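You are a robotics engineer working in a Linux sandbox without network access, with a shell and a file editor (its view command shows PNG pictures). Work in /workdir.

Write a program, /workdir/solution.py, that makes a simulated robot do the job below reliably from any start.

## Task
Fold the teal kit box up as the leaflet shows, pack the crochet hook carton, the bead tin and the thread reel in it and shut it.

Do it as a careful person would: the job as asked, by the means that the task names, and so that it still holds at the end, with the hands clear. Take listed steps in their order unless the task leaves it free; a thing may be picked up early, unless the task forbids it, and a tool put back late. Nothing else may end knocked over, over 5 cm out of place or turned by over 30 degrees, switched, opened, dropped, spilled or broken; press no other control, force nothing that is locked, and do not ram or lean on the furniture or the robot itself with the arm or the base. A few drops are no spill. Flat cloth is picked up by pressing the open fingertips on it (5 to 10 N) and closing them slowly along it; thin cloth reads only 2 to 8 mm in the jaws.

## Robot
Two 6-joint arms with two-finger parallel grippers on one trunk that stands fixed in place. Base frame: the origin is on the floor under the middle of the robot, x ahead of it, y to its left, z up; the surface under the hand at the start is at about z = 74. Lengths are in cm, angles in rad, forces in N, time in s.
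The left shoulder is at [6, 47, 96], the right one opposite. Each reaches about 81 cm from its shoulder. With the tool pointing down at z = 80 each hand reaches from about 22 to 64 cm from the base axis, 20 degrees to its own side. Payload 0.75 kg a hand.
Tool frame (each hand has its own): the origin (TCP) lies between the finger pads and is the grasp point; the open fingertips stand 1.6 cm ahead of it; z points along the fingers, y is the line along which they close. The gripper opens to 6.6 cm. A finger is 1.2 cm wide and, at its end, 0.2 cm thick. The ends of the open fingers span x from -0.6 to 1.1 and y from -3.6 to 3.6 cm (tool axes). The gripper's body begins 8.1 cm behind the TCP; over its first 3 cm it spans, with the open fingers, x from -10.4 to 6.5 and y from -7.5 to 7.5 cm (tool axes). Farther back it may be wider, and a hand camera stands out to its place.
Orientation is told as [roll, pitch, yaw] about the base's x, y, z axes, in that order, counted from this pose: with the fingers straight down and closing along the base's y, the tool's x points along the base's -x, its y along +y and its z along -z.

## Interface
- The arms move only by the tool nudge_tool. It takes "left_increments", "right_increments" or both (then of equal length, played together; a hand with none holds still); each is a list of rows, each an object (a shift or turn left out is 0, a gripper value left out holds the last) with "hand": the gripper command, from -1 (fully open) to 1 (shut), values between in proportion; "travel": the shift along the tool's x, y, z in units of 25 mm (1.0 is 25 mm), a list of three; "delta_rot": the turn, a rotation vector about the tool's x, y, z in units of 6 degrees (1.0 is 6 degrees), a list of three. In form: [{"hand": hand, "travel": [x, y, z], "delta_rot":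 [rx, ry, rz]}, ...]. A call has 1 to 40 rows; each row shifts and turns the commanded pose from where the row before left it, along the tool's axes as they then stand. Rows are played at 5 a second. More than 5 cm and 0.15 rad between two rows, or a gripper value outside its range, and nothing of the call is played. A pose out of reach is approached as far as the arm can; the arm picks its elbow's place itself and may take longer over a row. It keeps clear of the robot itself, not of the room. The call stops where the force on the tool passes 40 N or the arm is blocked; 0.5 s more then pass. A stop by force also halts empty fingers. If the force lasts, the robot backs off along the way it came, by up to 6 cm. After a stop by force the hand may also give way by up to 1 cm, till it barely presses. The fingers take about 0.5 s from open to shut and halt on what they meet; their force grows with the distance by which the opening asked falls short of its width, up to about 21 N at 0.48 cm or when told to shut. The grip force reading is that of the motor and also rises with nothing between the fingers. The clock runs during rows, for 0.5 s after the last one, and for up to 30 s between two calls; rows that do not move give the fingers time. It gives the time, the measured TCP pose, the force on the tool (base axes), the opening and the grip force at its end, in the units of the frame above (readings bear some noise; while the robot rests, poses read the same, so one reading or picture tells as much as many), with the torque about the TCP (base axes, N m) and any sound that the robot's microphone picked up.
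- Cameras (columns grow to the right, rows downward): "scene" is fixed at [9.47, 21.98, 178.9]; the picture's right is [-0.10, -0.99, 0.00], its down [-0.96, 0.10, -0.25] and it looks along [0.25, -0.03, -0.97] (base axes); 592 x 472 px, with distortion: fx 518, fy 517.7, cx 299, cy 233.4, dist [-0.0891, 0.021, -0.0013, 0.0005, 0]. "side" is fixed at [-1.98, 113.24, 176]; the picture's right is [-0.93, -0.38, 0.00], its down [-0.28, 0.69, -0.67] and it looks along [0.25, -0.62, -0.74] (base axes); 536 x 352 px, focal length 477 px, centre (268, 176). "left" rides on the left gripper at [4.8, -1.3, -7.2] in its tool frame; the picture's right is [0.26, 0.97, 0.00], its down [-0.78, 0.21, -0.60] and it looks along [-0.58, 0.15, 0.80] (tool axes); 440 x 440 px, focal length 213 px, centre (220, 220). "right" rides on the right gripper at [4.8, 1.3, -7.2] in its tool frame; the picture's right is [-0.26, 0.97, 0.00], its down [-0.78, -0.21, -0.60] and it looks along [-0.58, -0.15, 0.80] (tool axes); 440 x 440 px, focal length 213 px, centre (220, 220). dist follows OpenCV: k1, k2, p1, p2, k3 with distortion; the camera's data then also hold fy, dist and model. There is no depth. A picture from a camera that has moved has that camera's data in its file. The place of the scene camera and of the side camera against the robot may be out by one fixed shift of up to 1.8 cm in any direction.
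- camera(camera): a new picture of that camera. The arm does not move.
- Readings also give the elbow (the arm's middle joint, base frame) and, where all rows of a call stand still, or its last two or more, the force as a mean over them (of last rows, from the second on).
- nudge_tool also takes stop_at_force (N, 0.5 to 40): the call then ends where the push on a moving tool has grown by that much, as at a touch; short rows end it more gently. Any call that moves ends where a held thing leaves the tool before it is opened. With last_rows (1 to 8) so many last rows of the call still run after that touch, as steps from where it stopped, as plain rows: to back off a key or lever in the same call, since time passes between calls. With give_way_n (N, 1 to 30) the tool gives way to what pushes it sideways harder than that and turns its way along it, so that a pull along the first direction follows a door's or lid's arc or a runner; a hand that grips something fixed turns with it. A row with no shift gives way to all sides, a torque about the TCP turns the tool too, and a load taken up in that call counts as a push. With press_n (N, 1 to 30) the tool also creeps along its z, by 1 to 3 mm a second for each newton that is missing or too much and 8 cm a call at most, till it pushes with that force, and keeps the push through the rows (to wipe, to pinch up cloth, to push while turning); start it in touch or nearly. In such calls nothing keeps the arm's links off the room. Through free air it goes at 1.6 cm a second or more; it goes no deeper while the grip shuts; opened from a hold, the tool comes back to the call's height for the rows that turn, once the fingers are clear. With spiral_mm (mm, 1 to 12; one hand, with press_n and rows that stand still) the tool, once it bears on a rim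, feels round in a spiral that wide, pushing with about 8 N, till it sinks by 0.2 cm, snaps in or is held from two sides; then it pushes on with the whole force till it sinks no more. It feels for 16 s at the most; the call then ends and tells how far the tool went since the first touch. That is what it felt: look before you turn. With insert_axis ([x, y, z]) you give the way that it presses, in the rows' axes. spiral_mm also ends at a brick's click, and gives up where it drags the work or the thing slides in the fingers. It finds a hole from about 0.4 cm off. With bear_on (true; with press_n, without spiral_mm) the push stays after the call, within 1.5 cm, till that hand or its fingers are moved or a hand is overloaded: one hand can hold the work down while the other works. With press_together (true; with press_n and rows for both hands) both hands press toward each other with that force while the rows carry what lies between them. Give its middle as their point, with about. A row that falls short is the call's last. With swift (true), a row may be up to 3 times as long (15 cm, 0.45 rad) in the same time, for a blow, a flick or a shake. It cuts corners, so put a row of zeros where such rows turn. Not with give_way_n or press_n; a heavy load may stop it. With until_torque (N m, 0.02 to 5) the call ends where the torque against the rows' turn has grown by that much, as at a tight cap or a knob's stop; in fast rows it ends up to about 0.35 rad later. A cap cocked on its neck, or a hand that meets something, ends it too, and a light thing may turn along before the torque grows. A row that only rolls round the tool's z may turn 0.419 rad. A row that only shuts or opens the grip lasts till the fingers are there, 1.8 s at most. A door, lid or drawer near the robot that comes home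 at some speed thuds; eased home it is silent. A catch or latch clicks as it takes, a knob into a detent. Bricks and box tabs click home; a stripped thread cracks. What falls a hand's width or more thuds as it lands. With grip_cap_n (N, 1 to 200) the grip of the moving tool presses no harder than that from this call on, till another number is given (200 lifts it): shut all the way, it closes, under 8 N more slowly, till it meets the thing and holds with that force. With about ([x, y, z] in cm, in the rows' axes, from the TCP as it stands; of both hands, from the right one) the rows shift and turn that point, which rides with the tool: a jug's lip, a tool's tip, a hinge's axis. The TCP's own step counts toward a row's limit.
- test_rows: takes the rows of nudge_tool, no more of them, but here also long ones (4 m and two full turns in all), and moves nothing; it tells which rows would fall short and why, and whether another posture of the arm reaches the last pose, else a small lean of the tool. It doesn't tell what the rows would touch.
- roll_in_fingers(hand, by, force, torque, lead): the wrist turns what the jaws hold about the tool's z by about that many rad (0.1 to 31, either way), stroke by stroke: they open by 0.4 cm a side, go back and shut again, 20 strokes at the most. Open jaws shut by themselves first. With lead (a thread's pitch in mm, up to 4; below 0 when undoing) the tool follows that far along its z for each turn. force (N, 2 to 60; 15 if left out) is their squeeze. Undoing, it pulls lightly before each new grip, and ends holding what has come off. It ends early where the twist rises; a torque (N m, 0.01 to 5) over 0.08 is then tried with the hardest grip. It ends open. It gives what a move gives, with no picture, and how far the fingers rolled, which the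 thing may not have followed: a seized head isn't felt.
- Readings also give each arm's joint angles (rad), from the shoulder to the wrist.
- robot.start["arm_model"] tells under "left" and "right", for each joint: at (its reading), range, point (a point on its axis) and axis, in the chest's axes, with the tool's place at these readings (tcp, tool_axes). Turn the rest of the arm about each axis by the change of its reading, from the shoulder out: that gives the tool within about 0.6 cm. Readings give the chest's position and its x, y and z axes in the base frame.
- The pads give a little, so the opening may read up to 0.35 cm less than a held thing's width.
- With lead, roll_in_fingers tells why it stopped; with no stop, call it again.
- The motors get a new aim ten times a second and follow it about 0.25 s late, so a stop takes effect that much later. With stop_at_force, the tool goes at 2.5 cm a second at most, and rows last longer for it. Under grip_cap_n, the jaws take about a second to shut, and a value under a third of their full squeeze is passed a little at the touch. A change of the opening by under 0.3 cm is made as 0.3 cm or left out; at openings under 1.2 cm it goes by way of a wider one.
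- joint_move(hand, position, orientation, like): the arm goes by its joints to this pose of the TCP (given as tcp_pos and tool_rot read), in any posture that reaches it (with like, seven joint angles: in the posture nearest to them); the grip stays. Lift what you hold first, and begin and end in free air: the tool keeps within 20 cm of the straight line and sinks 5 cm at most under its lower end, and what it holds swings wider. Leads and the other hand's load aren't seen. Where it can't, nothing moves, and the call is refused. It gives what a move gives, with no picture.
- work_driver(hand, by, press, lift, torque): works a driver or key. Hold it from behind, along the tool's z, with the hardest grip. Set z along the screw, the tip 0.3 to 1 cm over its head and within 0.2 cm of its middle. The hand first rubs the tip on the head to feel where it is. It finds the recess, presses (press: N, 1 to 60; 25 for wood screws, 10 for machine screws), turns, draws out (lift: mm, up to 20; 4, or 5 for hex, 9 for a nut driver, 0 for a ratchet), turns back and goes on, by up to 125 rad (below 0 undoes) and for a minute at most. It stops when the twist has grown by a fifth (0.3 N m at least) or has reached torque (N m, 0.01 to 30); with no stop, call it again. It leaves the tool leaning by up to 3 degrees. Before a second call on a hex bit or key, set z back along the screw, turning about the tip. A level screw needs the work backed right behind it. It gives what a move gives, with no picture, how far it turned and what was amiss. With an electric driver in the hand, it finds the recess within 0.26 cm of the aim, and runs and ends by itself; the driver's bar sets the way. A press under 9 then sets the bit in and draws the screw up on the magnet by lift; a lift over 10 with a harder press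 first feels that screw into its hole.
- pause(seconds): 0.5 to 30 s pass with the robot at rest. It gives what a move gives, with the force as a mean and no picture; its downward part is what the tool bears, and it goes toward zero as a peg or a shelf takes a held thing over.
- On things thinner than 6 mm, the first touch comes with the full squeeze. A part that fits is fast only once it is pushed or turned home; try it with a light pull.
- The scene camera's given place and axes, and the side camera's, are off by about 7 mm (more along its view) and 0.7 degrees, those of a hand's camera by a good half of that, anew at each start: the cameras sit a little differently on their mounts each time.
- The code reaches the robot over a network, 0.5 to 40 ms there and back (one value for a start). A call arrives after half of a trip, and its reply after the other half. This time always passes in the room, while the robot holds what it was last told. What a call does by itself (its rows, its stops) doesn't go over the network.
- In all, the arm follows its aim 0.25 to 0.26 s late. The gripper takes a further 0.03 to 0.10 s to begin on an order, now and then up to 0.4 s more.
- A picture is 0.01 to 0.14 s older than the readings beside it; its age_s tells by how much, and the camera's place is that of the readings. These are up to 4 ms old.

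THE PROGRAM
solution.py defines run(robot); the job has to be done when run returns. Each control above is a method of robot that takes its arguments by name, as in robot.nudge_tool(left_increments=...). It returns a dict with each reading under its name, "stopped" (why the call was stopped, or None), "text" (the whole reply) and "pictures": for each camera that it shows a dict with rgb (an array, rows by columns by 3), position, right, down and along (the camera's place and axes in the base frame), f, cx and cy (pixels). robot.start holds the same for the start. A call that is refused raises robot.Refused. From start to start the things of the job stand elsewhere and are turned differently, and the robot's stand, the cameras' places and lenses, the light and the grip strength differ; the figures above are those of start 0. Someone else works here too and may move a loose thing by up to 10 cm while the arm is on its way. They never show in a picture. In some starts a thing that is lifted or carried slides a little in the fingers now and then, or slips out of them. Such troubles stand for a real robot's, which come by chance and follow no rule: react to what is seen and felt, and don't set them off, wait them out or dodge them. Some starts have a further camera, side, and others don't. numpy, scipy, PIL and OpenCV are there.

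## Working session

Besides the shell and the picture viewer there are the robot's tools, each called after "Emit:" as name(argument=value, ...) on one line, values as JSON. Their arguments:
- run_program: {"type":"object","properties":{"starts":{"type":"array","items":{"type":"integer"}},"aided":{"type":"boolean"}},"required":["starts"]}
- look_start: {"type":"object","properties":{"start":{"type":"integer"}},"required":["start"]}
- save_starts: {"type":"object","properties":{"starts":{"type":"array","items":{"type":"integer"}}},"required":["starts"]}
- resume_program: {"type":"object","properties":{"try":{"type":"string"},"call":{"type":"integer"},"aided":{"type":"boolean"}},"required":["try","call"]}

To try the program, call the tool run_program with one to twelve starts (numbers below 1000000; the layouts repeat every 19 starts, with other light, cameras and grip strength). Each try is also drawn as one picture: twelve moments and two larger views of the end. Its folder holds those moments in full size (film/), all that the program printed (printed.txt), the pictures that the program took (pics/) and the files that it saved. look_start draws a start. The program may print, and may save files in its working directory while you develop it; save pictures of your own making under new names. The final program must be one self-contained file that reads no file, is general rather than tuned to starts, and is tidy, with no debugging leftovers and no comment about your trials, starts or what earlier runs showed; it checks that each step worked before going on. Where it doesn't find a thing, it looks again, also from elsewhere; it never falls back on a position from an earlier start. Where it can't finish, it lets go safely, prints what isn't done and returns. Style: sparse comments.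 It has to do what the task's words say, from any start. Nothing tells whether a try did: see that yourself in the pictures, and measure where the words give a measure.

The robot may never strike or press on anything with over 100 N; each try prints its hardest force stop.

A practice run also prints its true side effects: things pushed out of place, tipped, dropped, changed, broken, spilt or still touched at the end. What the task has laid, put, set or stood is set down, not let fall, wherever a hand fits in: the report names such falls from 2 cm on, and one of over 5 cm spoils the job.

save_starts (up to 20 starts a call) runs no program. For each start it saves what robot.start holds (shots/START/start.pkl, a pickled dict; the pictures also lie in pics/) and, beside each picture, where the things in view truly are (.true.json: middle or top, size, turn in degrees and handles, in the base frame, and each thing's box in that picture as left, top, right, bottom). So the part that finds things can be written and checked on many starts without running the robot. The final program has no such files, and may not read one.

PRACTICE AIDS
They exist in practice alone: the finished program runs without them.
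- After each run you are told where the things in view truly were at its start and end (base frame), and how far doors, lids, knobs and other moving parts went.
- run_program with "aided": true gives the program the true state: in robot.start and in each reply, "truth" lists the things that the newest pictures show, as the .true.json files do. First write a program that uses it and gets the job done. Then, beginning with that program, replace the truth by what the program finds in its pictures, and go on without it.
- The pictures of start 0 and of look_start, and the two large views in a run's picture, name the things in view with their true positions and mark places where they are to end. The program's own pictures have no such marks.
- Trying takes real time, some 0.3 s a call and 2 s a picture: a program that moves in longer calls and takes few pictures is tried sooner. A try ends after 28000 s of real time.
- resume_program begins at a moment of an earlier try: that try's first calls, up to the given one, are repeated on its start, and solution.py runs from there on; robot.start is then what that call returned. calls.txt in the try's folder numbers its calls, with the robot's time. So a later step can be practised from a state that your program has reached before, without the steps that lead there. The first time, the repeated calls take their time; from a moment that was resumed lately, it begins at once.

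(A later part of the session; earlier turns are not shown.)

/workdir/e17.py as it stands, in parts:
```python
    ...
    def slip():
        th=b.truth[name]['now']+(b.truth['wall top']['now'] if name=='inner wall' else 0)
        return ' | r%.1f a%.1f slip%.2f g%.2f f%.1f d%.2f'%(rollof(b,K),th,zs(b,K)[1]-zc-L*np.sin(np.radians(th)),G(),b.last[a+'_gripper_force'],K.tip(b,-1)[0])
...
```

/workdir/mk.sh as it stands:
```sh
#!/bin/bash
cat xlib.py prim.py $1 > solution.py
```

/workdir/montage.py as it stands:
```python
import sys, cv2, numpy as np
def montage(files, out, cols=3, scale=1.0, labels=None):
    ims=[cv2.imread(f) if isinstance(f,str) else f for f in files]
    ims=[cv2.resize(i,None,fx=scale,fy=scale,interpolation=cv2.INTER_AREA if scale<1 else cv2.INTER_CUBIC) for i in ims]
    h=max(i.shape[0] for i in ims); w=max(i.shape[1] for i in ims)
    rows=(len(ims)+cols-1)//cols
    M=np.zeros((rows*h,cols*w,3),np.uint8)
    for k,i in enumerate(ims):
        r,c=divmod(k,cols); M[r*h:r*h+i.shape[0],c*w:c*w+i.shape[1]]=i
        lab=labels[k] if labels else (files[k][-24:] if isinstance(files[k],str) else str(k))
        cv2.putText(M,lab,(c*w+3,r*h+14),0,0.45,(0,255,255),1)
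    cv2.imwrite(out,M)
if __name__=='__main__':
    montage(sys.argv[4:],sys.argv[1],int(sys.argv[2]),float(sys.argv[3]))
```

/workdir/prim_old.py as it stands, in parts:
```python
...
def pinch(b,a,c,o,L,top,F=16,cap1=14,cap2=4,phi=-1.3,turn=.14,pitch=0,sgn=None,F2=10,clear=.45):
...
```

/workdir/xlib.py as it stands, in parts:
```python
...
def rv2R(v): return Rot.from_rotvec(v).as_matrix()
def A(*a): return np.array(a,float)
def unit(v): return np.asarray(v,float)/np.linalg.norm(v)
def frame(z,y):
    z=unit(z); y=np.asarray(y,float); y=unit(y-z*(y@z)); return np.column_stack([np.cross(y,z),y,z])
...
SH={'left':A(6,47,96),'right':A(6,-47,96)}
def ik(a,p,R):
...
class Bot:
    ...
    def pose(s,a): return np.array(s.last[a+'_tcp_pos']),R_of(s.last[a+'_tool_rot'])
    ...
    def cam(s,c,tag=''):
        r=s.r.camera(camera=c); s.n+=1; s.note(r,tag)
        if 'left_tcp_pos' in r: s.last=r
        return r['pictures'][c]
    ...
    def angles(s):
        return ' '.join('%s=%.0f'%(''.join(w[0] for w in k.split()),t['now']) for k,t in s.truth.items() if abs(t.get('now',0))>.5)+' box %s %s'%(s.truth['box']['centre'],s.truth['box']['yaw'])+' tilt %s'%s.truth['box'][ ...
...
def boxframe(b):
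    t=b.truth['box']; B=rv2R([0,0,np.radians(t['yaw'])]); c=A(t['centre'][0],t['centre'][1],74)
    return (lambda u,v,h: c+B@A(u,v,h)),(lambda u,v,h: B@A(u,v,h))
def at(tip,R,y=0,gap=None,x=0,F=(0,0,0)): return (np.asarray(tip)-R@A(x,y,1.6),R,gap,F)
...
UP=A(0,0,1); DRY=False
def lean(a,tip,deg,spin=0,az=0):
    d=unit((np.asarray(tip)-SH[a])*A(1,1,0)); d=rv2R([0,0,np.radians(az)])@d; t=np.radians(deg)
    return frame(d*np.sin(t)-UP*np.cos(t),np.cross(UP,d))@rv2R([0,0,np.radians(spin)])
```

```bash
cd /workdir && cp prim.py prim_old3.py
cat > prim.py <<'E'
rad=np.radians
def cs(deg): return np.cos(rad(deg)),np.sin(rad(deg))
class Crease:
    # c: point on the crease, o: outward direction of the flat flap; pitch leans the hand along the crease toward its shoulder
    def __init__(s,a,c,o,L=0,pitch=0,sgn=None):
        s.a,s.c,s.o,s.L=a,c,o,L; t=np.cross(UP,o); s.t=t if t@(SH[a]-c)>0 else -t; s.pitch=np.radians(pitch)
        s.sgn=sgn or (1 if np.cross(UP,c-SH[a])@o>0 else -1)
        s.x=.25 if abs(pitch)<3 else (.8 if s.R(0)[2,0]<0 else -.3)
    def R(s,roll):
        r=np.radians(roll); body=np.cos(s.pitch)*(UP*np.cos(r)-s.o*np.sin(r))+np.sin(s.pitch)*s.t
        return frame(-body,s.sgn*(s.o*np.cos(r)+UP*np.sin(r)))
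    def pt(s,out,h): return s.c+s.o*out+UP*h
    def arc(s,r,deg): return s.pt(r*np.cos(np.radians(deg)),r*np.sin(np.radians(deg))+.1)
    def outer(s,p,roll,g,cmd=None,F=(0,0,0)): return at(p,s.R(roll),s.sgn*g/2,cmd,s.x,F)
    def inner(s,p,roll,g,cmd=None,F=(0,0,0)): return at(p,s.R(roll),-s.sgn*g/2,cmd,s.x,F)
    def mid(s,p,roll,cmd=None,F=(0,0,0)): return at(p,s.R(roll),0,cmd,s.x,F)
    def tip(s,b,side=1):
        p,R=b.pose(s.a); q=p+R@A(s.x,side*s.sgn*b.last[s.a+'_finger_gap']/2,1.6)-s.c; return A(q@s.o,q[2])
def rollof(b,K): return np.degrees(np.arcsin(K.sgn*b.pose(K.a)[1][:,1]@UP))
def slack(a,W):
    J=[ik(a,w[0],w[1]) for w in W]
    if any(j is None for j in J): return -9
    return min(min(57.5-j[6],(j[4]-.25)*10,(2.1-j[4])*10,(2.9-abs(j[5]))*10) for j in J)
def pitched(a,c,o,L,way,pitches=(0,10,15,20,25,30,35)):
    best=None
    for pitch in pitches:
        K=Crease(a,c,o,L,pitch); m=slack(a,way(K))
        if m>0: return K
        if best is None or m>best[0]: best=m,K
    return best[1]
def crease(a,c,o,L): return pitched(a,c,o,L,lambda K:[K.inner(K.pt(-d,0),r,g) for d,r,g in ((.5,-3,6.6),(.5,20,5),(.5,45,5),(4.5,45,.5),(4.5,0,6.6))])
def raised(a,w,h):
    p=w[0].copy(); p[2]=max(p[2],74+h)
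    for k in range(30):
        if slack(a,[(p,w[1])])>-.8: break
        p=p+.5*unit((SH[a]-p)*A(1,1,0))
    return (p,w[1])+tuple(w[2:3])
def travel(b,a,w,h=11,**kw):
    b.go(**{a:[raised(a,b.des.get(a) or b.pose(a),h),raised(a,w,h),w]},step=4,turn=.14,**kw)
def home(b,a):
    s=1 if a=='left' else -1; travel(b,a,(A(33,s*40,96),lean(a,A(33,s*40,96),0),6.6),h=13,grip_cap_n=200)
def hold(b,a,h,deg=35,F=18,spin=0,az=0):
    R=lean(a,h,deg,spin,az)
    travel(b,a,at(h+1.2*UP,R,0,0),grip_cap_n=200); b.go(**{a:[at(h,R),at(h,R,F=-F*UP)]},step=.7)
    return lambda:b.go(**{a:[at(h,R),at(h+12*UP,R)]})
def cycle(b,K,rest,name,F=17,top=45,cap=7,dmax=4.3):
    a=K.a; G=lambda:b.last[a+'_finger_gap']; f=-F*UP; GF=lambda:b.last[a+'_gripper_force']; flat=rest<5; r=-3 if flat else .5
    go=lambda *w,**k:b.go(**{a:list(w)},**k)
    def st(): return '[%.2f %.2f r%.1f g%.2f f%.1f a%.0f]'%(*K.tip(b,-1),rollof(b,K),G(),GF(),b.truth.get(name,{}).get('now',-9))
    d=min(6.6-K.L*cs(rest)[0]-(.55 if rest<30 else .7),dmax); p=K.pt(-d,.15); H=K.L*cs(rest)[1]+1.2
    go(K.inner(p+(H+1.5)*UP,r,6.6,6.6),K.inner(p+H*UP,r,6.6),grip_cap_n=200,step=2.5,turn=.14)
    p=p-K.o*(K.tip(b,-1)[0]+d); q=p+.2*UP*flat
    go(K.inner(q+.5*UP,r,6.6),K.inner(q,r,6.6),K.inner(q,r,6.6,F=f),step=1); s='p%.0f d%.1f '%(np.degrees(K.pitch),d)
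    if flat:
        z0=K.tip(b)[1]; r+=max(0,-2-rollof(b,K))
        for n in range(10):
            h=K.tip(b)[1]-z0
            if .008<h<.05 and n: break
            r+=.4 if h<=.008 else -max(.25,h*6)
            go(K.inner(p,r,6.6,F=f))
        s+='n%d h%.2f '%(n,K.tip(b)[1]-z0)
    s+=st()
    def close(r,least,cap):
        while G()>least+.3:
            g=max(least,G()-1.5); g0=G()
            go(*[K.inner(p,r,x,x,F=f) for x in np.linspace(g0,g,5)[1:]],grip_cap_n=cap)
            if G()>g+.3 or DRY and rest<20: return
    if rest<20:
        g=K.L*cs(rest)[0]+d; f=f-K.o
        go(K.inner(p,r,(6.6+g)/2,g-.8,F=f),K.inner(p,r,g,g-.8,F=f),grip_cap_n=cap)
    else: close(r,d+.4,8)
    s+=st(); g=G(); jam=g>d+1.2; W=[]
    for t in r+A(1.5,3.5,6,9,12,16,20,25,30,35,40,45) if flat else np.linspace(r,top,10)[1:]:
        x=g if jam else d*cs(t)[0]+.4
        W.append(K.inner(p,t,x,x-1 if jam else x,F=f*(1-.3*t/45)))
    top=t; go(*W,turn=.12,grip_cap_n=cap if jam else 12); s+=st(); f=f*.7
    if rest>10: close(top,.3,cap if jam else 14); s+=st()
    g=G()
    go(*[K.inner(p,top+(2-top)*k**2,x,x,F=f*(1-k)) for k in np.linspace(0,1,10)[1:] for x in [g+(6.6-g)*min(1,k*1.3)]],K.inner(p+7*UP,2,6.6),grip_cap_n=200,turn=.14,step=3)
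    return s
FLAPS={'left side':(-8.6,1,-1,0,5.4),'right side':(8.6,2,1,0,5.4),'inner wall':(-2,-14.1,0,-1,5.5),'left lid wing':(-8.25,23.5,-1,0,4.75),'right lid wing':(8.25,23.5,1,0,4.75),'lid flap':(0,30.1,0,1,4.65)}
def angle(b,name): return b.truth[name]['now']+(b.truth['wall top']['now'] if name=='inner wall' else 0)
def fold(b,name,want=80,a='left'):
    u,v,ou,ov,L=FLAPS[name]
    for k in range(9):
        P,D=boxframe(b); K=crease(a,P(u,v,0),D(ou,ov,0),L)
        if k==0: travel(b,a,K.inner(K.pt(0,9),2,6.6,6.6),grip_cap_n=200); b.cam(a); P,D=boxframe(b); K=crease(a,P(u,v,0),D(ou,ov,0),L)
        rest=angle(b,name) if not DRY else [0,17,26,70,85][k]
        if DRY: b.truth[name]['now']=rest
        if rest>want: return True
        s=cycle(b,K,rest,name); b.cam(a); print(b.n,s,'-> %.0f'%angle(b,name))
def shove(b,u,v,goal,yaw=0,a='left'):
    # moves the box by a standing side wall
    P,D=boxframe(b); sd=np.sign(u); c,sn=cs(b.truth['left side' if u<0 else 'right side']['now']); o=D(sd,0,0)
    K=Crease(a,P(u,v,0),o); w=K.mid(K.pt(4.4*c,3.3),0)
    travel(b,a,K.mid(K.pt(4.4*c,7),0,4),grip_cap_n=200); b.go(**{a:[w]}); b.go(**{a:[w[:2]+(0,)]})
    T=rv2R([0,0,rad(yaw-b.truth['box']['yaw'])]); p=A(*goal,74)+T@(K.pt(0,3.5)-P(0,0,0))
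    b.go(**{a:[at(K.pt(0,3.5),w[1],0,x=K.x),at(p,T@w[1],0,x=K.x)]},step=1.2,turn=.05); b.go(**{a:[at(p,T@w[1],0,4,K.x)]}); b.go(**{a:[at(p+6*UP,T@w[1],0,x=K.x)]}); b.cam(a)
    if DRY: b.truth['box'].update(centre=[*goal,74.1],yaw=yaw)
    print(b.n,'moved',b.angles())
def ear(b,su,sv,a='left',r=3.6,h=3.2):
    P,D=boxframe(b); side=('left' if su<0 else 'right'); c,sn=cs(b.truth[side+' side']['now']); name=side+(' front' if sv<0 else ' back')+' ear'
    o=D(su,0,0); e=D(0,sv,0); lo=4.6*c
    def way(K):
        W=[]
        for phi in (-28,0,25,50,70,90,110,130):
            cc,ss=cs(phi); q=K.pt(lo-r*ss,h)+e*r*cc; g=min(6.6,max(3,r*ss+2)); W.append(K.inner(q,0,g,g))
        q=K.pt(lo-r*.75,h)-e*r; W.append(K.inner(q,0,r*.75+.6,r*.75+.6))
        return W
    K=pitched(a,P(su*8.6,sv*8.3,0),o,0,way); W=way(K); q=K.pt(lo,h)-e*r
    travel(b,a,(W[0][0]+4*UP,)+W[0][1:],grip_cap_n=200); b.go(**{a:W[:6]},step=1); s='%s p%.0f %.0f'%(name,np.degrees(K.pitch),b.truth[name]['now'])
    b.go(**{a:W[6:]},step=1); s+=' %.0f'%b.truth[name]['now']
    b.go(**{a:[K.outer(q+K.o*.4,0,g,g) for g in (2.4,1.6,.8,0)]}); s+=' %.0f g%.2f'%(b.truth[name]['now'],b.last[a+'_finger_gap'])
    b.go(**{a:[K.outer(q+K.o*.8,0,g,g) for g in (1.5,3,4.5)]+[K.outer(q+K.o*.8+5*UP,0,4.5)]}); b.cam(a); print(b.n,s,b.angles())
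def grasp_frame(a,c,across=None):
    for deg in (0,10,20,30):
        R=lean(a,c,deg)
        if across is not None: R=frame(R[:,2]-across*(R[:,2]@across),across*np.sign(across@R[:,1]))
        if slack(a,[at(c,R),at(c+6*UP,R)])>0: break
    return R
def shift_item(b,name,to,a='right'):
    t=b.truth[name]; c=A(*t['centre'][:2],74.6); across=A(-np.sin(rad(t['yaw'])),np.cos(rad(t['yaw'])),0) if 'carton' in name else None
    R=grasp_frame(a,c,across); travel(b,a,at(c+4*UP,R,0,6.6,.25),grip_cap_n=200); b.go(**{a:[at(c,R,x=.25)]}); b.go(**{a:[at(c,R,0,0,.25)]},grip_cap_n=12)
    print(b.n,name,b.last[a+'_finger_gap']); q=A(*to,74.6)
    b.go(**{a:[at(c+3*UP,R,x=.25),at(q+3*UP,R,x=.25),at(q,R,x=.25)]}); b.go(**{a:[at(q,R,0,6.6,.25)]},grip_cap_n=200); b.go(**{a:[at(q+5*UP,R,x=.25)]})
E
cat > e18.py <<'E'
def job(b):
    home(b,'left')
    shift_item(b,'crochet hook carton',(50,-27)); shift_item(b,'bead tin',(31,-27)); shift_item(b,'thread reel',(38,-28)); home(b,'right')
    fold(b,'left side'); print(b.angles()); shove(b,-8.6,4,(40,13)); fold(b,'right side'); print(b.angles()); shove(b,-8.6,4,(39,13))
    for su in (-1,1):
        P,D=boxframe(b); free=hold(b,'right',P(-su*5,-16.5,.15),40)
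        ear(b,su,-1); home(b,'left'); free()
    home(b,'right'); fold(b,'inner wall',20); home(b,'left'); b.cam('side')
E
./mk.sh e18.py && python3 dry.py 8 2>&1 | grep -v "^[0-9]* p" | cut -c1-200| tail -40
```

```text
4 crochet hook carton 6.6
10 bead tin 6.6
16 thread reel 6.6
   [46] clear 99.0 low 1.2 l d53 q6 0.8..1.6 q7 0.9..1.1
   [47] clear 99.0 low 0.9 l d53 q6 1.6..1.6 q7 1.1..1.1
   [48] clear 99.0 low 1.3 l d53 q6 0.7..1.6 q7 0.8..1.1
   [55] clear 99.0 low 1.4 l d55 q6 1.7..1.7 q7 1.1..1.1
   [56] clear 99.0 low 0.9 l d56 q6 1.7..1.7 q7 1.1..1.1
   [57] clear 99.0 low 1.3 l d55 q6 0.8..1.7 q7 0.8..1.1
ls=85 box [44.6, 20.3, 74.1] 4.0 tilt 0
65 moved ls=85 box [40, 13, 74.1] 0 tilt 0
   [91] clear 99.0 low 1.2 l d51 q6 0.5..0.9 q7 -0.6..0.9
   [92] clear 99.0 low 0.9 l d42 q6 0.6..0.6 q7 -0.6..-0.6
   [93] clear 99.0 low 1.3 l d55 q6 0.5..1.2 q7 -0.6..0.9
   [100] clear 99.0 low 1.4 l d41 q6 0.6..0.6 q7 -0.7..-0.7
   [101] clear 99.0 low 0.9 l d41 q6 0.6..0.6 q7 -0.7..-0.7
   [102] clear 99.0 low 1.3 l d53 q6 0.5..1.2 q7 -0.7..0.9
ls=85 rs=85 box [40, 13, 74.1] 0 tilt 0
110 moved ls=85 rs=85 box [39, 13, 74.1] 0 tilt 0
Traceback (most recent call last):
  File "/workdir/dry.py", line 44, in <module>
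    m=Mock(st); g['run'](m); print('time',m.t,'calls',m.n)
                ~~~~~~~~^^^
  File "solution.py", line 126, in run
    try: job(b)
         ~~~^^^
  File "solution.py", line 268, in job
    P,D=boxframe(b); free=hold(b,'right',P(-su*5,-16.5,.15),40)
                          ~~~~^^^^^^^^^^^^^^^^^^^^^^^^^^^^^^^^^
  File "solution.py", line 181, in hold
    travel(b,a,at(h+1.2*UP,R,0,0),grip_cap_n=200); b.go(**{a:[at(h,R),at(h,R,F=-F*UP)]},step=.7)
    ~~~~~~^^^^^^^^^^^^^^^^^^^^^^^^^^^^^^^^^^^^^^^
  File "solution.py", line 176, in travel
    b.go(**{a:[raised(a,b.des.get(a) or b.pose(a),h),raised(a,w,h),w]},step=4,turn=.14,**kw)
    ~~~~^^^^^^^^^^^^^^^^^^^^^^^^^^^^^^^^^^^^^^^^^^^^^^^^^^^^^^^^^^^^^^^^^^^^^^^^^^^^^^^^^^^^
  File "solution.py", line 104, in go
    if j is None or j[1]>1.21 or j[4]<.15 or j[4]>2.15 or abs(j[5])>3.0: raise RuntimeError('unreachable %s %s %s'%(a,q,j))
                                                                         ^^^^^^^^^^^^^^^^^^^^^^^^^^^^^^^^^^^^^^^^^^^^^^^^^^
RuntimeError: unreachable right [43.32338475 -4.27454641 76.57567111] [ 8.52780659e-01  5.87771528e-01  1.52098109e+00  6.19276412e-17
  1.37312770e-01 -2.50970064e-16  4.39021395e+01]
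```

```bash
cd /workdir && sed -i "s/P(-su\*5,-16.5,.15),40)/P(-su*5,-16.5,.15),25,az=30)/" e18.py && ./mk.sh e18.py && python3 dry.py 8 -v 2>&1 | grep -v "^[0-9]* p" | cut -c1-200| sed -n '/110 moved/,$p' | head -50
```

```text
110 moved ls=85 rs=85 box [39, 13, 74.1] 0 tilt 0
   [111] clear 10.2 low 5.8 r d51 q6 0.6..1.2 q7 -0.9..-0.0
   [112] clear 11.6 low 4.6 r d50 q6 0.6..0.6 q7 -0.9..-0.9
   [113] clear 5.5 low 4.6 l d51 q6 0.9..1.2 q7 0.4..0.7
   [114] clear 2.2 low 4.6 l d52 q6 1.0..1.1 q7 0.4..0.5
   [115] clear 4.3 low 4.6 l d49 q6 0.9..1.0 q7 0.5..0.6
   [116] clear 4.6 low 4.6 l d46 q6 0.9..0.9 q7 0.5..0.6
   [117] clear 4.2 low 4.6 l d47 q6 0.9..1.1 q7 0.6..0.6
118 left front ear p0 -0 -0 -0 g0.00 ls=85 rs=85 box [39, 13, 74.1] 0 tilt 0
   [119] clear 6.4 low 4.6 l d48 q6 1.1..1.2 q7 -0.0..0.6
   [120] clear 99.0 low 4.6 r d51 q6 0.6..0.8 q7 -0.9..-0.8
   [121] clear 99.0 low 5.8 r d51 q6 0.5..0.8 q7 -1.1..-0.8
   [122] clear 99.0 low 4.6 r d44 q6 0.5..0.5 q7 -1.1..-1.1
   [123] clear 7.3 low 4.6 l d58 q6 0.9..1.2 q7 -0.0..1.1
   [124] clear 4.7 low 4.6 l d57 q6 0.8..1.0 q7 1.1..1.3
   [125] clear 6.5 low 4.6 l d52 q6 0.8..0.8 q7 1.3..1.4
   [126] clear 9.1 low 4.6 l d51 q6 0.8..0.8 q7 1.4..1.4
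   [127] clear 8.7 low 4.6 l d51 q6 0.7..0.8 q7 1.3..1.4
128 right front ear p30 -0 -0 -0 g0.00 ls=85 rs=85 box [39, 13, 74.1] 0 tilt 0
   [129] clear 9.1 low 4.6 l d50 q6 0.8..1.2 q7 -0.0..1.3
   [130] clear 99.0 low 4.6 r d45 q6 0.5..0.7 q7 -1.1..-0.9
   [131] clear 99.0 low 16.6 r d45 q6 0.7..1.2 q7 -0.9..0.0
   [132] clear 99.0 low 13.9 l d56 q6 0.9..1.2 q7 -1.3..-0.0
   [134] clear 99.0 low 5.8 l d57 q6 1.1..1.1 q7 -1.3..-1.3
   [135] clear 99.0 low 4.8 l d57 q6 1.1..1.1 q7 -1.4..-1.4
   [136] clear 99.0 low 4.8 l d56 q6 1.0..1.0 q7 -1.4..-1.4
   [137] clear 99.0 low 4.8 l d56 q6 1.0..1.0 q7 -1.4..-1.4
   [138] clear 99.0 low 4.9 l d56 q6 1.0..1.0 q7 -1.4..-1.4
   [139] clear 99.0 low 4.8 l d56 q6 1.0..1.0 q7 -1.4..-1.4
   [140] clear 99.0 low 4.8 l d56 q6 1.0..1.0 q7 -1.4..-1.4
Traceback (most recent call last):
  File "/workdir/dry.py", line 44, in <module>
    m=Mock(st); g['run'](m); print('time',m.t,'calls',m.n)
                ~~~~~~~~^^^
  File "solution.py", line 126, in run
    try: job(b)
         ~~~^^^
  File "solution.py", line 270, in job
    home(b,'right'); fold(b,'inner wall',20); home(b,'left'); b.cam('side')
                     ~~~~^^^^^^^^^^^^^^^^^^^
  File "solution.py", line 228, in fold
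    s=cycle(b,K,rest,name); b.cam(a); print(b.n,s,'-> %.0f'%angle(b,name))
  File "solution.py", line 213, in cycle
    top=t; go(*W,turn=.12,grip_cap_n=cap if jam else 12); s+=st(); f=f*.7
           ~~^^^^^^^^^^^^^^^^^^^^^^^^^^^^^^^^^^^^^^^^^^^
  File "solution.py", line 185, in <lambda>
    go=lambda *w,**k:b.go(**{a:list(w)},**k)
                     ~~~~^^^^^^^^^^^^^^^^^^^
  File "solution.py", line 104, in go
    if j is None or j[1]>1.21 or j[4]<.15 or j[4]>2.15 or abs(j[5])>3.0: raise RuntimeError('unreachable %s %s %s'%(a,q,j))
```

```bash
cd /workdir && python3 - <<'E'
s=open('prim.py').read()
s=s.replace("for d,r,g in ((.5,-3,6.6),(.5,20,5),(.5,45,5),(4.5,45,.5),(4.5,0,6.6))])","for d,r,g in [(.5,r,6.6) for r in (-3,20,30,38,45)]+[(4.5,r,1) for r in (0,20,30,38,45)]])")
open('prim.py','w').write(s)
E
sed -i "s/(40,13)/(40,19)/; s/(39,13)/(39,19)/" e18.py && ./mk.sh e18.py && python3 dry.py 8  2>&1 | cut -c1-100| sed -n '/110 moved/,$p' | head -50
```

```text
110 moved ls=85 rs=85 box [39, 19, 74.1] 0 tilt 0
118 left front ear p0 -0 -0 -0 g0.00 ls=85 rs=85 box [39, 19, 74.1] 0 tilt 0
128 right front ear p15 -0 -0 -0 g0.00 ls=85 rs=85 box [39, 19, 74.1] 0 tilt 0
143 p0 d0.5 n4 h0.02 [-0.55 0.15 r-1.1 g6.60 f0.0 a0][-0.15 0.14 r-1.1 g5.25 f0.0 a0][-0.19 0.50 r43
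150 p0 d0.8 [-0.79 0.15 r0.5 g6.60 f0.0 a17][-0.39 0.15 r0.5 g5.25 f0.0 a17][-0.44 0.50 r45.0 g4.25 
time 232.0 calls 152
```

Emit:
run_program(starts=[8], aided=true)

```text
start 8: the program ran to its end; ended at 283 s after 166 calls; force stops 1, the hardest at 40 N; side effects: none; picture: runs/034_start8/film.png
truly, at the start (base frame, cm): teal kit box middle [44.6, 20.3, 74.1], turned 4.0 degrees; crochet hook carton middle [44.6, -14.8, 74.8], turned -8.0 degrees; teal kit box inside top [44.6, 20.4, 74.2], turned 4.0 degrees; bead tin middle [28.6, -8.7, 74.9], turned -98.0 degrees; thread reel middle [32.6, -1.0, 74.9], turned -67.0 degrees; teal kit box left side middle [33.3, 19.5, 74.1], turned to -0.0 degrees (shut 90.0, open 0.0); teal kit box left front ear middle [34.2, 8.3, 74.1], turned to -0.0 degrees (shut 90.0, open 0.0); teal kit box front wall middle [45.5, 9.2, 74.1], turned to -0.0 degrees (shut 90.0, open 0.0); teal kit box left back ear middle [32.5, 30.5, 74.1], turned to 0.0 degrees (shut 90.0, open 0.0); teal kit box wall top middle [45.7, 6.3, 74.1], turned to -0.0 degrees (shut 90.0, open 0.0); teal kit box inner wall middle [45.9, 3.4, 74.1], turned to -0.0 degrees (shut 90.0, open 0.0); teal kit box back wall middle [43.7, 31.5, 74.1], turned to -0.0 degrees (shut 90.0, open 0.0); teal kit box right side middle [55.9, 21.2, 74.1], turned to -0.0 degrees (shut 90.0, open 0.0); teal kit box right front ear middle [56.7, 10.1, 74.1], turned to -0.0 degrees (shut 90.0, open 0.0); teal kit box left lid wing middle [32.5, 41.8, 74.1], turned to 0.0 degrees (shut 90.0, open 0.0); teal kit box right back ear middle [55.0, 32.3, 74.1], turned to 0.0 degrees (shut 90.0, open 0.0)
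truly, at the end (base frame, cm): teal kit box middle [38.4, 20.2, 74.1], turned -3.0 degrees; crochet hook carton middle [50.0, -26.6, 74.8], turned -8.0 degrees; teal kit box inside top [38.5, 20.3, 74.2], turned -3.0 degrees; bead tin middle [30.5, -26.8, 74.9], turned -98.0 degrees; thread reel middle [37.5, -27.9, 74.9], turned -67.0 degrees; teal kit box left back ear middle [29.5, 31.7, 76.7], turned to -12.6 degrees (shut 90.0, open 0.0); teal kit box left lid wing middle [29.4, 43.1, 74.1], turned to 0.2 degrees (shut 90.0, open 0.0); teal kit box lid middle [39.7, 42.1, 74.1], turned to 0.0 degrees (shut 90.0, open 0.0); teal kit box back wall middle [39.1, 31.3, 74.1], turned to 0.0 degrees (shut 90.0, open 0.0); teal kit box lid flap middle [40.3, 52.5, 74.1], turned to 0.1 degrees (shut 90.0, open 0.0); teal kit box right back ear middle [48.4, 30.6, 76.7], turned to -10.7 degrees (shut 90.0, open 0.0); teal kit box left side middle [29.5, 20.7, 76.8], turned to 81.4 degrees (shut 90.0, open 0.0); teal kit box right lid wing middle [50.1, 41.8, 74.1], turned to 0.3 degrees (shut 90.0, open 0.0); teal kit box right side middle [47.2, 19.6, 76.8], turned to 86.0 degrees (shut 90.0, open 0.0); teal kit box left front ear middle [28.8, 9.5, 76.8], turned to -0.0 degrees (shut 90.0, open 0.0); small bead cup middle [44.0, -68.5, 75.3], turned -90.0 degrees
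truly, parts that move: teal kit box left side turns from 90 (shut) to 0 (open) degrees: -0 at the start, -0 to 152.1 on the way, 81.4 at the end; teal kit box left front ear turns from 90 (shut) to 0 (open) degrees: -0 at the start, -35.8 to 0.1 on the way, -0 at the end; teal kit box front wall turns from 90 (shut) to 0 (open) degrees: -0 at the start, -0.6 to 0.4 on the way, -0.1 at the end; teal kit box left back ear turns from 90 (shut) to 0 (open) degrees: 0 at the start, -35.7 to 0.3 on the way, -12.6 at the end; teal kit box wall top turns from 90 (shut) to 0 (open) degrees: -0 at the start, -0.8 to 18.9 on the way, 4.6 at the end; teal kit box inner wall turns from 90 (shut) to 0 (open) degrees: -0 at the start, -0.1 to 50.1 on the way, 21 at the end; teal kit box back wall turns from 90 (shut) to 0 (open) degrees: -0 at the start, -0 to 0.5 on the way, 0 at the end; teal kit box right side turns from 90 (shut) to 0 (open) degrees: -0 at the start, -0 to 153.1 on the way, 86 at the end
5.63 f5.9 a53] -> 23
45 p0 d1.1 [-1.01 0.19 r0.5 g6.56 f0.0 a23][-0.98 0.18 r1.1 g5.79 f9.1 a24][-1.43 0.32 r41.9 g4.93 f7.5 a73][-1.91 0.27 r43.1 g4.93 f6.4 a74] -> 37
55 p0 d1.6 [-1.47 0.18 r0.4 g6.56 f0.0 a37][-1.35 0.18 r0.9 g2.02 f0.1 a81][-2.07 0.23 r41.6 g1.34 f0.0 a124][-1.88 0.34 r43.4 g0.54 f11.5 a145] -> 73
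   >> 61 stopped in row 1 (left hand): the held thing left the tool; the commanded pose is now the measured one
63 p10 d4.3 [-4.08 0.21 r0.3 g6.56 f0.0 a73][-4.05 0.23 r0.3 g4.99 f0.0 a77][-4.88 0.24 r41.6 g3.42 f0.1 a127][-4.56 0.34 r43.3 g1.66 f3.9 a152] -> 82
ls=82 lfe=-14 lbe=-14 rs=1 rbe=1 box [47.1, 19.4, 74.1] 2.0 tilt 0
70 moved ls=82 lfe=-14 lbe=-14 rs=1 rbe=1 box [40.1, 19.0, 74.1] 0.0 tilt 0
80 p0 d0.7 n2 h0.04 [-0.58 0.26 r-2.0 g6.59 f0.0 a1][-0.41 0.23 r-2.0 g5.79 f3.3 a1][-1.05 0.27 r40.4 g4.83 f0.1 a0] -> 0
88 p0 d0.7 n2 h0.04 [-0.96 0.27 r-2.1 g6.53 f0.0 a0][-0.68 0.22 r-1.8 g5.66 f3.4 a0][-1.19 0.19 r40.6 g4.67 f0.0 a3] -> 3
95 p0 d0.7 n1 h0.02 [-0.93 0.25 r-2.1 g6.59 f0.1 a3][-0.81 0.22 r-1.9 g5.76 f2.4 a3][-1.09 0.35 r41.1 g4.96 f6.1 a45] -> 18
102 p0 d0.9 [-0.86 0.20 r0.7 g6.50 f0.1 a18][-0.95 0.20 r0.1 g5.76 f8.1 a18][-1.08 0.27 r43.4 g4.86 f9.2 a60][-1.22 0.24 r44.5 g4.86 f5.8 a61] -> 30
111 p0 d1.2 [-1.37 0.15 r0.8 g6.53 f0.1 a30][-1.59 0.23 r0.7 g5.34 f7.1 a34][-1.55 0.21 r42.7 g4.35 f0.2 a85][-1.37 0.19 r44.3 g0.29 f1.9 a137] -> 75
   >> 116 stopped in row 4 (left hand): the held thing left the tool; the commanded pose is now the measured one
   >> 117 stopped in row 5 (left hand): the force on the tool passed its limit at 40 N (the readings are from after the stop); the commanded pose is now the measured one
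119 p0 d4.3 [-4.35 0.17 r0.8 g6.46 f0.0 a75][-4.38 0.21 r0.7 g4.90 f0.1 a80][-4.53 0.18 r43.2 g3.36 f0.0 a129][-3.80 0.77 r44.8 g0.83 f3.7 a153] -> 86
ls=80 lfe=-13 lbe=-14 rs=86 rfe=-11 rbe=-11 box [34.2, 18.8, 74.1] 4.0 tilt 0
126 moved ls=82 lfe=-12 lbe=-13 rs=86 rfe=-11 rbe=-11 box [38.5, 18.8, 74.1] 0.0 tilt 0
134 left front ear p0 0 0 0 g0.00 ls=82 fw=-1 lbe=-13 iw=1 rs=86 rfe=-11 rbe=-11 box [38.5, 18.5, 74.1] 0.0 tilt 0
144 right front ear p15 -2 -2 -2 g0.00 ls=82 lbe=-13 wt=-1 iw=1 rs=86 rfe=-2 rbe=-11 box [38.0, 18.5, 74.1] 1.0 tilt 0
157 p0 d0.5 n2 h0.01 [-0.62 0.21 r-1.2 g6.56 f0.2 a1][-0.39 0.17 r-1.1 g5.86 f6.4 a-0][-0.89 0.40 r41.6 g5.06 f0.0 a12] -> 11
164 p0 d0.7 [-0.84 0.15 r0.4 g6.50 f0.1 a7][-1.09 0.18 r0.4 g6.27 f8.6 a7][-0.86 0.37 r43.1 g5.18 f2.2 a38][-0.95 0.36 r44.8 g5.09 f7.0 a50] -> 26
```

```bash
cd /workdir && head -8 runs/034_start8/printed.txt | cut -c1-220; cat pm.py; python3 - <<'E'
import pickle,numpy as np
from xlib import *
L=pickle.load(open('runs/034_start8/log.pkl','rb'))
for r in L:
    if 126<=r['n']<=144 and 'left_tcp_pos' in r: print(r['n'],r['left_tcp_pos'],r['left_finger_gap'],r['left_contact_force'],r['right_tcp_pos'],[(t['name'][13:],t['now']) for t in r['truth'] if 'front ear' in t['name']])
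E
```

```text
4 crochet hook carton 2.53
10 bead tin 4.8
16 thread reel 4.1
32 p0 d0.6 n4 h0.04 [-0.73 0.17 r-1.1 g6.56 f0.0 a0][-0.72 0.18 r-0.9 g6.18 f7.2 a0][-1.49 0.26 r40.0 g5.34 f0.0 a6] -> 6
38 p0 d0.7 [-0.69 0.17 r0.3 g6.56 f0.1 a6][-0.64 0.18 r0.4 g6.08 f8.9 a6][-1.38 0.28 r41.3 g5.63 f5.9 a53] -> 23
45 p0 d1.1 [-1.01 0.19 r0.5 g6.56 f0.0 a23][-0.98 0.18 r1.1 g5.79 f9.1 a24][-1.43 0.32 r41.9 g4.93 f7.5 a73][-1.91 0.27 r43.1 g4.93 f6.4 a74] -> 37
55 p0 d1.6 [-1.47 0.18 r0.4 g6.56 f0.0 a37][-1.35 0.18 r0.9 g2.02 f0.1 a81][-2.07 0.23 r41.6 g1.34 f0.0 a124][-1.88 0.34 r43.4 g0.54 f11.5 a145] -> 73
   >> 61 stopped in row 1 (left hand): the held thing left the tool; the commanded pose is now the measured one
import glob,cv2,sys
from montage import montage
run=sorted(glob.glob('runs/*'))[-1] if sys.argv[1]=='-' else glob.glob('runs/%03d_*'%int(sys.argv[1]))[0]
fs=[f for f in sorted(glob.glob(run+'/pics/*.png')) if '/000_' not in f]
if len(sys.argv)>4: fs=eval('fs'+sys.argv[4]) if ':' in sys.argv[4] else [fs[i] for i in eval(sys.argv[4])]
ims=[cv2.imread(f) for f in fs]
ims=[cv2.rotate(i,cv2.ROTATE_180) if ('left' in f or 'right' in f) else i for i,f in zip(ims,fs)]
montage(ims,'v/m.png',int(sys.argv[2]),float(sys.argv[3]),[f.split('/')[-1] for f in fs]); print(len(fs))
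127 [30.16, 22.67, 85.08] 3.97 [2.7, -1.6, -7.3] [43.54, 1.7, 77.1] [('right front ear', -10.6), ('left front ear', -12.5)]
128 [30.18, 22.62, 85.16] 3.97 [1.2, -2.4, -6.6] [43.41, 1.61, 75.87] [('right front ear', -10.6), ('left front ear', -12.5)]
129 [25.64, 6.94, 82.5] 2.98 [-1.0, 4.9, 2.0] [43.39, 1.57, 75.87] [('left front ear', -12.5), ('right front ear', -10.6)]
130 [29.55, 9.91, 78.59] 5.6 [5.7, -12.8, -4.3] [43.4, 1.53, 75.87] [('left front ear', 0.1), ('right front ear', -10.6)]
131 [29.79, 13.63, 78.5] 3.26 [6.3, -10.8, -5.3] [43.39, 1.51, 75.87] [('left front ear', 0.1), ('right front ear', -10.6)]
132 [28.54, 13.84, 78.38] 0.0 [7.4, -10.4, -7.1] [43.38, 1.5, 75.87] [('left front ear', 0.0), ('right front ear', -10.6)]
133 [30.48, 13.72, 83.45] 4.51 [-0.3, -0.9, -7.8] [43.38, 1.48, 75.87] [('right front ear', -10.6), ('left front ear', 0.0)]
135 [32.75, 39.94, 95.61] 6.59 [2.3, -1.3, -7.2] [43.35, 1.43, 75.88] [('right front ear', -10.6), ('left front ear', 0.0)]
136 [32.82, 39.92, 95.71] 6.59 [2.3, -1.5, -6.1] [43.35, 1.9, 87.69] [('right front ear', -10.6), ('left front ear', 0.0)]
137 [32.82, 39.94, 95.77] 6.59 [3.8, -2.9, -4.9] [33.5, 1.52, 77.02] [('left front ear', 0.0), ('right front ear', -10.6)]
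138 [32.84, 39.94, 95.8] 6.59 [3.7, -0.9, -3.5] [33.57, 1.39, 75.95] [('left front ear', 0.0), ('right front ear', -10.6)]
139 [49.89, 6.84, 82.18] 3.01 [-15.5, 12.5, 2.5] [33.55, 1.35, 75.94] [('right front ear', -10.6), ('left front ear', -0.0)]
140 [46.55, 9.54, 78.98] 5.6 [14.5, -12.4, -3.2] [33.53, 1.37, 75.91] [('right front ear', -2.4), ('left front ear', -0.0)]
141 [46.22, 13.37, 78.61] 3.33 [13.3, -9.8, -4.4] [33.51, 1.36, 75.91] [('right front ear', -2.0), ('left front ear', -0.0)]
142 [47.58, 13.46, 78.61] 0.0 [-13.0, 7.7, 2.9] [33.51, 1.35, 75.91] [('right front ear', -2.0), ('left front ear', -0.0)]
143 [45.63, 13.44, 83.48] 4.45 [0.6, 0.5, -8.0] [33.49, 1.34, 75.91] [('left front ear', -0.0), ('right front ear', -2.0)]
```

View /workdir/runs/034_start8/film.png

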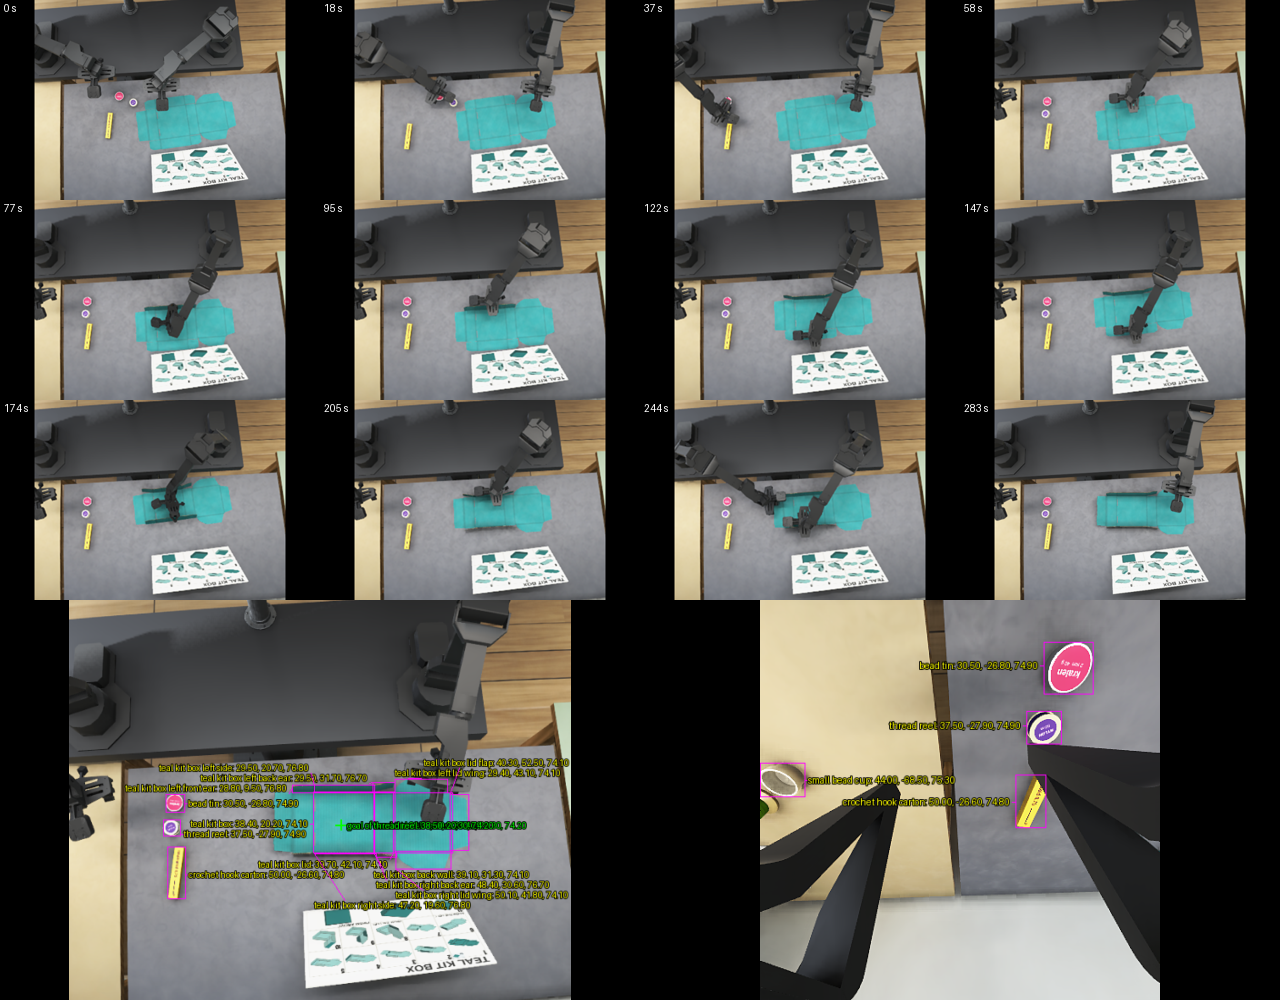

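```bash
cd /workdir && cat > tr.py <<'E'
import pickle,sys,glob,numpy as np
run=sorted(glob.glob('runs/*'))[-1] if sys.argv[1]=='-' else glob.glob('runs/%s*'%sys.argv[1].zfill(3))[0]
L=pickle.load(open(run+'/log.pkl','rb')); lo,hi=int(sys.argv[2]),int(sys.argv[3]); a=sys.argv[4] if len(sys.argv)>4 else None
for r in L:
    if lo<=r['n']<=hi:
        T={t['name'].replace('teal kit box ',''):t for t in r.get('truth') or []}
        s=' '.join('%s=%.0f'%(''.join(w[0] for w in k.split()),t['now']) for k,t in sorted(T.items()) if abs(t.get('now',0))>.5)
        bx=T.get('teal kit box'); 
        print(r['n'],s,bx and (bx['centre'],bx['yaw'],bx['tilt']),*([r[a+'_tcp_pos'],r[a+'_finger_gap'],r[a+'_gripper_force']] if a and a+'_tcp_pos' in r else []))
E
python3 tr.py 34 128 133 left; python3 tr.py 34 139 143 left; python3 tr.py 34 50 63; python3 - <<'E'
import pickle
L=pickle.load(open('/workdir/runs/034_start8/log.pkl','rb'))
for n in (0,128):
  r=[r for r in L if r['n']==n][0]
  for t in r['truth']:
    if 'left' in t['name'] or 'front wall' in t['name']: print({k:v for k,v in t.items() if k not in ('box',)})
E
```

```text
128 lbe=-13 lfe=-12 ls=82 rbe=-11 rfe=-11 rs=86 ([38.5, 18.6, 74.1], 0.0, 0) [30.18, 22.62, 85.16] 3.97 0.0
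129 lbe=-13 lfe=-12 ls=82 rbe=-11 rfe=-11 rs=86 ([38.5, 18.6, 74.1], 0.0, 0) [25.64, 6.94, 82.5] 2.98 0.0
130 iw=1 lbe=-13 ls=136 rbe=-11 rfe=-11 rs=86 wt=-1 ([38.5, 18.6, 74.1], 0.0, 0) [29.55, 9.91, 78.59] 5.6 0.1
131 iw=1 lbe=-13 ls=126 rbe=-11 rfe=-11 rs=86 wt=-1 ([38.5, 18.5, 74.1], 0.0, 0) [29.79, 13.63, 78.5] 3.26 0.1
132 iw=1 lbe=-13 ls=91 rbe=-11 rfe=-11 rs=86 wt=-1 ([38.5, 18.5, 74.1], 0.0, 0) [28.54, 13.84, 78.38] 0.0 25.4
133 fw=-1 iw=1 lbe=-13 ls=82 rbe=-11 rfe=-11 rs=86 ([38.5, 18.5, 74.1], 0.0, 0) [30.48, 13.72, 83.45] 4.51 0.1
139 iw=1 lbe=-13 ls=82 rbe=-11 rfe=-11 rs=86 ([38.5, 18.5, 74.1], 0.0, 0) [49.89, 6.84, 82.18] 3.01 0.0
140 iw=1 lbe=-13 ls=82 rbe=-11 rfe=-2 rs=140 wt=-1 ([38.2, 18.5, 74.1], 1.0, 0) [46.55, 9.54, 78.98] 5.6 0.0
141 iw=1 lbe=-13 ls=82 rbe=-11 rfe=-2 rs=135 wt=-1 ([38.1, 18.5, 74.1], 1.0, 0) [46.22, 13.37, 78.61] 3.33 0.0
142 iw=1 lbe=-13 ls=82 rbe=-11 rfe=-2 rs=96 wt=-1 ([38.1, 18.5, 74.1], 1.0, 0) [47.58, 13.46, 78.61] 0.0 25.6
143 iw=1 lbe=-13 ls=82 rbe=-11 rfe=-2 rs=86 wt=-1 ([38.0, 18.5, 74.1], 1.0, 0) [45.63, 13.44, 83.48] 4.45 0.1
50 ls=78 ([45.3, 19.4, 74.1], 0.0, 0)
51 ls=81 ([45.3, 19.4, 74.1], 0.0, 0)
52 ls=124 ([46.0, 19.2, 74.1], 0.0, 0)
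53 lbe=-9 lfe=-9 ls=145 ([46.0, 19.2, 74.1], 0.0, 0)
54 ls=73 ([46.0, 19.2, 74.1], 1.0, 0)
55 ls=73 ([46.0, 19.2, 74.1], 1.0, 0)
56 ls=73 ([46.0, 19.2, 74.1], 1.0, 0)
57 ls=73 ([46.0, 19.2, 74.1], 1.0, 0)
58 ls=77 ([45.9, 19.3, 74.1], 1.0, 0)
59 ls=127 ([46.7, 19.4, 74.1], 1.0, 0)
60 lbe=-22 lfe=-22 ls=149 ([46.7, 19.4, 74.1], 1.0, 0)
61 lbe=-36 lfe=-36 ls=152 ([46.8, 19.5, 74.1], 1.0, 0)
62 lbe=-14 lfe=-14 ls=82 rbe=1 rs=1 ([47.1, 19.4, 74.1], 2.0, 0)
63 lbe=-14 lfe=-14 ls=82 rbe=1 rs=1 ([47.1, 19.4, 74.1], 2.0, 0)
{'name': 'teal kit box left side', 'centre': [33.3, 19.5, 74.1], 'moves': 'turns', 'axis': [-0.08, 1.0, 0.0], 'pivot': [36.0, 19.7, 74.1], 'now': -0.0, 'shut_open': [90.0, 0.0]}
{'name': 'teal kit box left front ear', 'centre': [34.2, 8.3, 74.1], 'handles': [[35.5, 6.2, 74.1]], 'moves': 'turns', 'axis': [-1.0, -0.08, 0.0], 'pivot': [33.9, 11.3, 74.1], 'now': -0.0, 'shut_open': [90.0, 0.0]}
{'name': 'teal kit box front wall', 'centre': [45.5, 9.2, 74.1], 'moves': 'turns', 'axis': [-1.0, -0.08, 0.0], 'pivot': [45.2, 11.9, 74.1], 'now': -0.0, 'shut_open': [90.0, 0.0]}
{'name': 'teal kit box left back ear', 'centre': [32.5, 30.5, 74.1], 'handles': [[33.4, 32.8, 74.1]], 'moves': 'turns', 'axis': [1.0, 0.08, 0.0], 'pivot': [32.7, 27.6, 74.1], 'now': 0.0, 'shut_open': [90.0, 0.0]}
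{'name': 'teal kit box left lid wing', 'centre': [32.5, 41.8, 74.1], 'handles': [[30.7, 43.0, 74.1]], 'moves': 'turns', 'axis': [-0.08, 1.0, 0.0], 'pivot': [34.7, 41.6, 74.1], 'now': 0.0, 'shut_open': [90.0, 0.0]}
{'name': 'teal kit box front wall', 'centre': [38.6, 7.5, 74.1], 'moves': 'turns', 'axis': [-1.0, -0.01, 0.0], 'pivot': [38.5, 10.2, 74.1], 'now': -0.1, 'shut_open': [90.0, 0.0]}
{'name': 'teal kit box left side', 'centre': [29.5, 18.6, 76.8], 'moves': 'turns', 'axis': [-0.01, 1.0, 0.0], 'pivot': [29.9, 18.6, 74.1], 'now': 81.6, 'shut_open': [90.0, 0.0]}
{'name': 'teal kit box left back ear', 'centre': [28.8, 29.6, 76.7], 'handles': [[28.5, 31.8, 75.5]], 'moves': 'turns', 'axis': [0.15, 0.0, -0.99], 'pivot': [29.4, 26.8, 76.8], 'now': -12.7, 'shut_open': [90.0, 0.0]}
{'name': 'teal kit box left front ear', 'centre': [28.9, 7.5, 76.7], 'handles': [[28.6, 5.3, 75.5]], 'moves': 'turns', 'axis': [-0.15, 0.0, 0.99], 'pivot': [29.5, 10.4, 76.8], 'now': -12.5, 'shut_open': [90.0, 0.0]}
{'name': 'teal kit box left lid wing', 'centre': [28.0, 40.9, 74.1], 'handles': [[26.2, 42.2, 74.1]], 'moves': 'turns', 'axis': [-0.01, 1.0, 0.0], 'pivot': [30.1, 40.6, 74.1], 'now': 0.2, 'shut_open': [90.0, 0.0]}
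```

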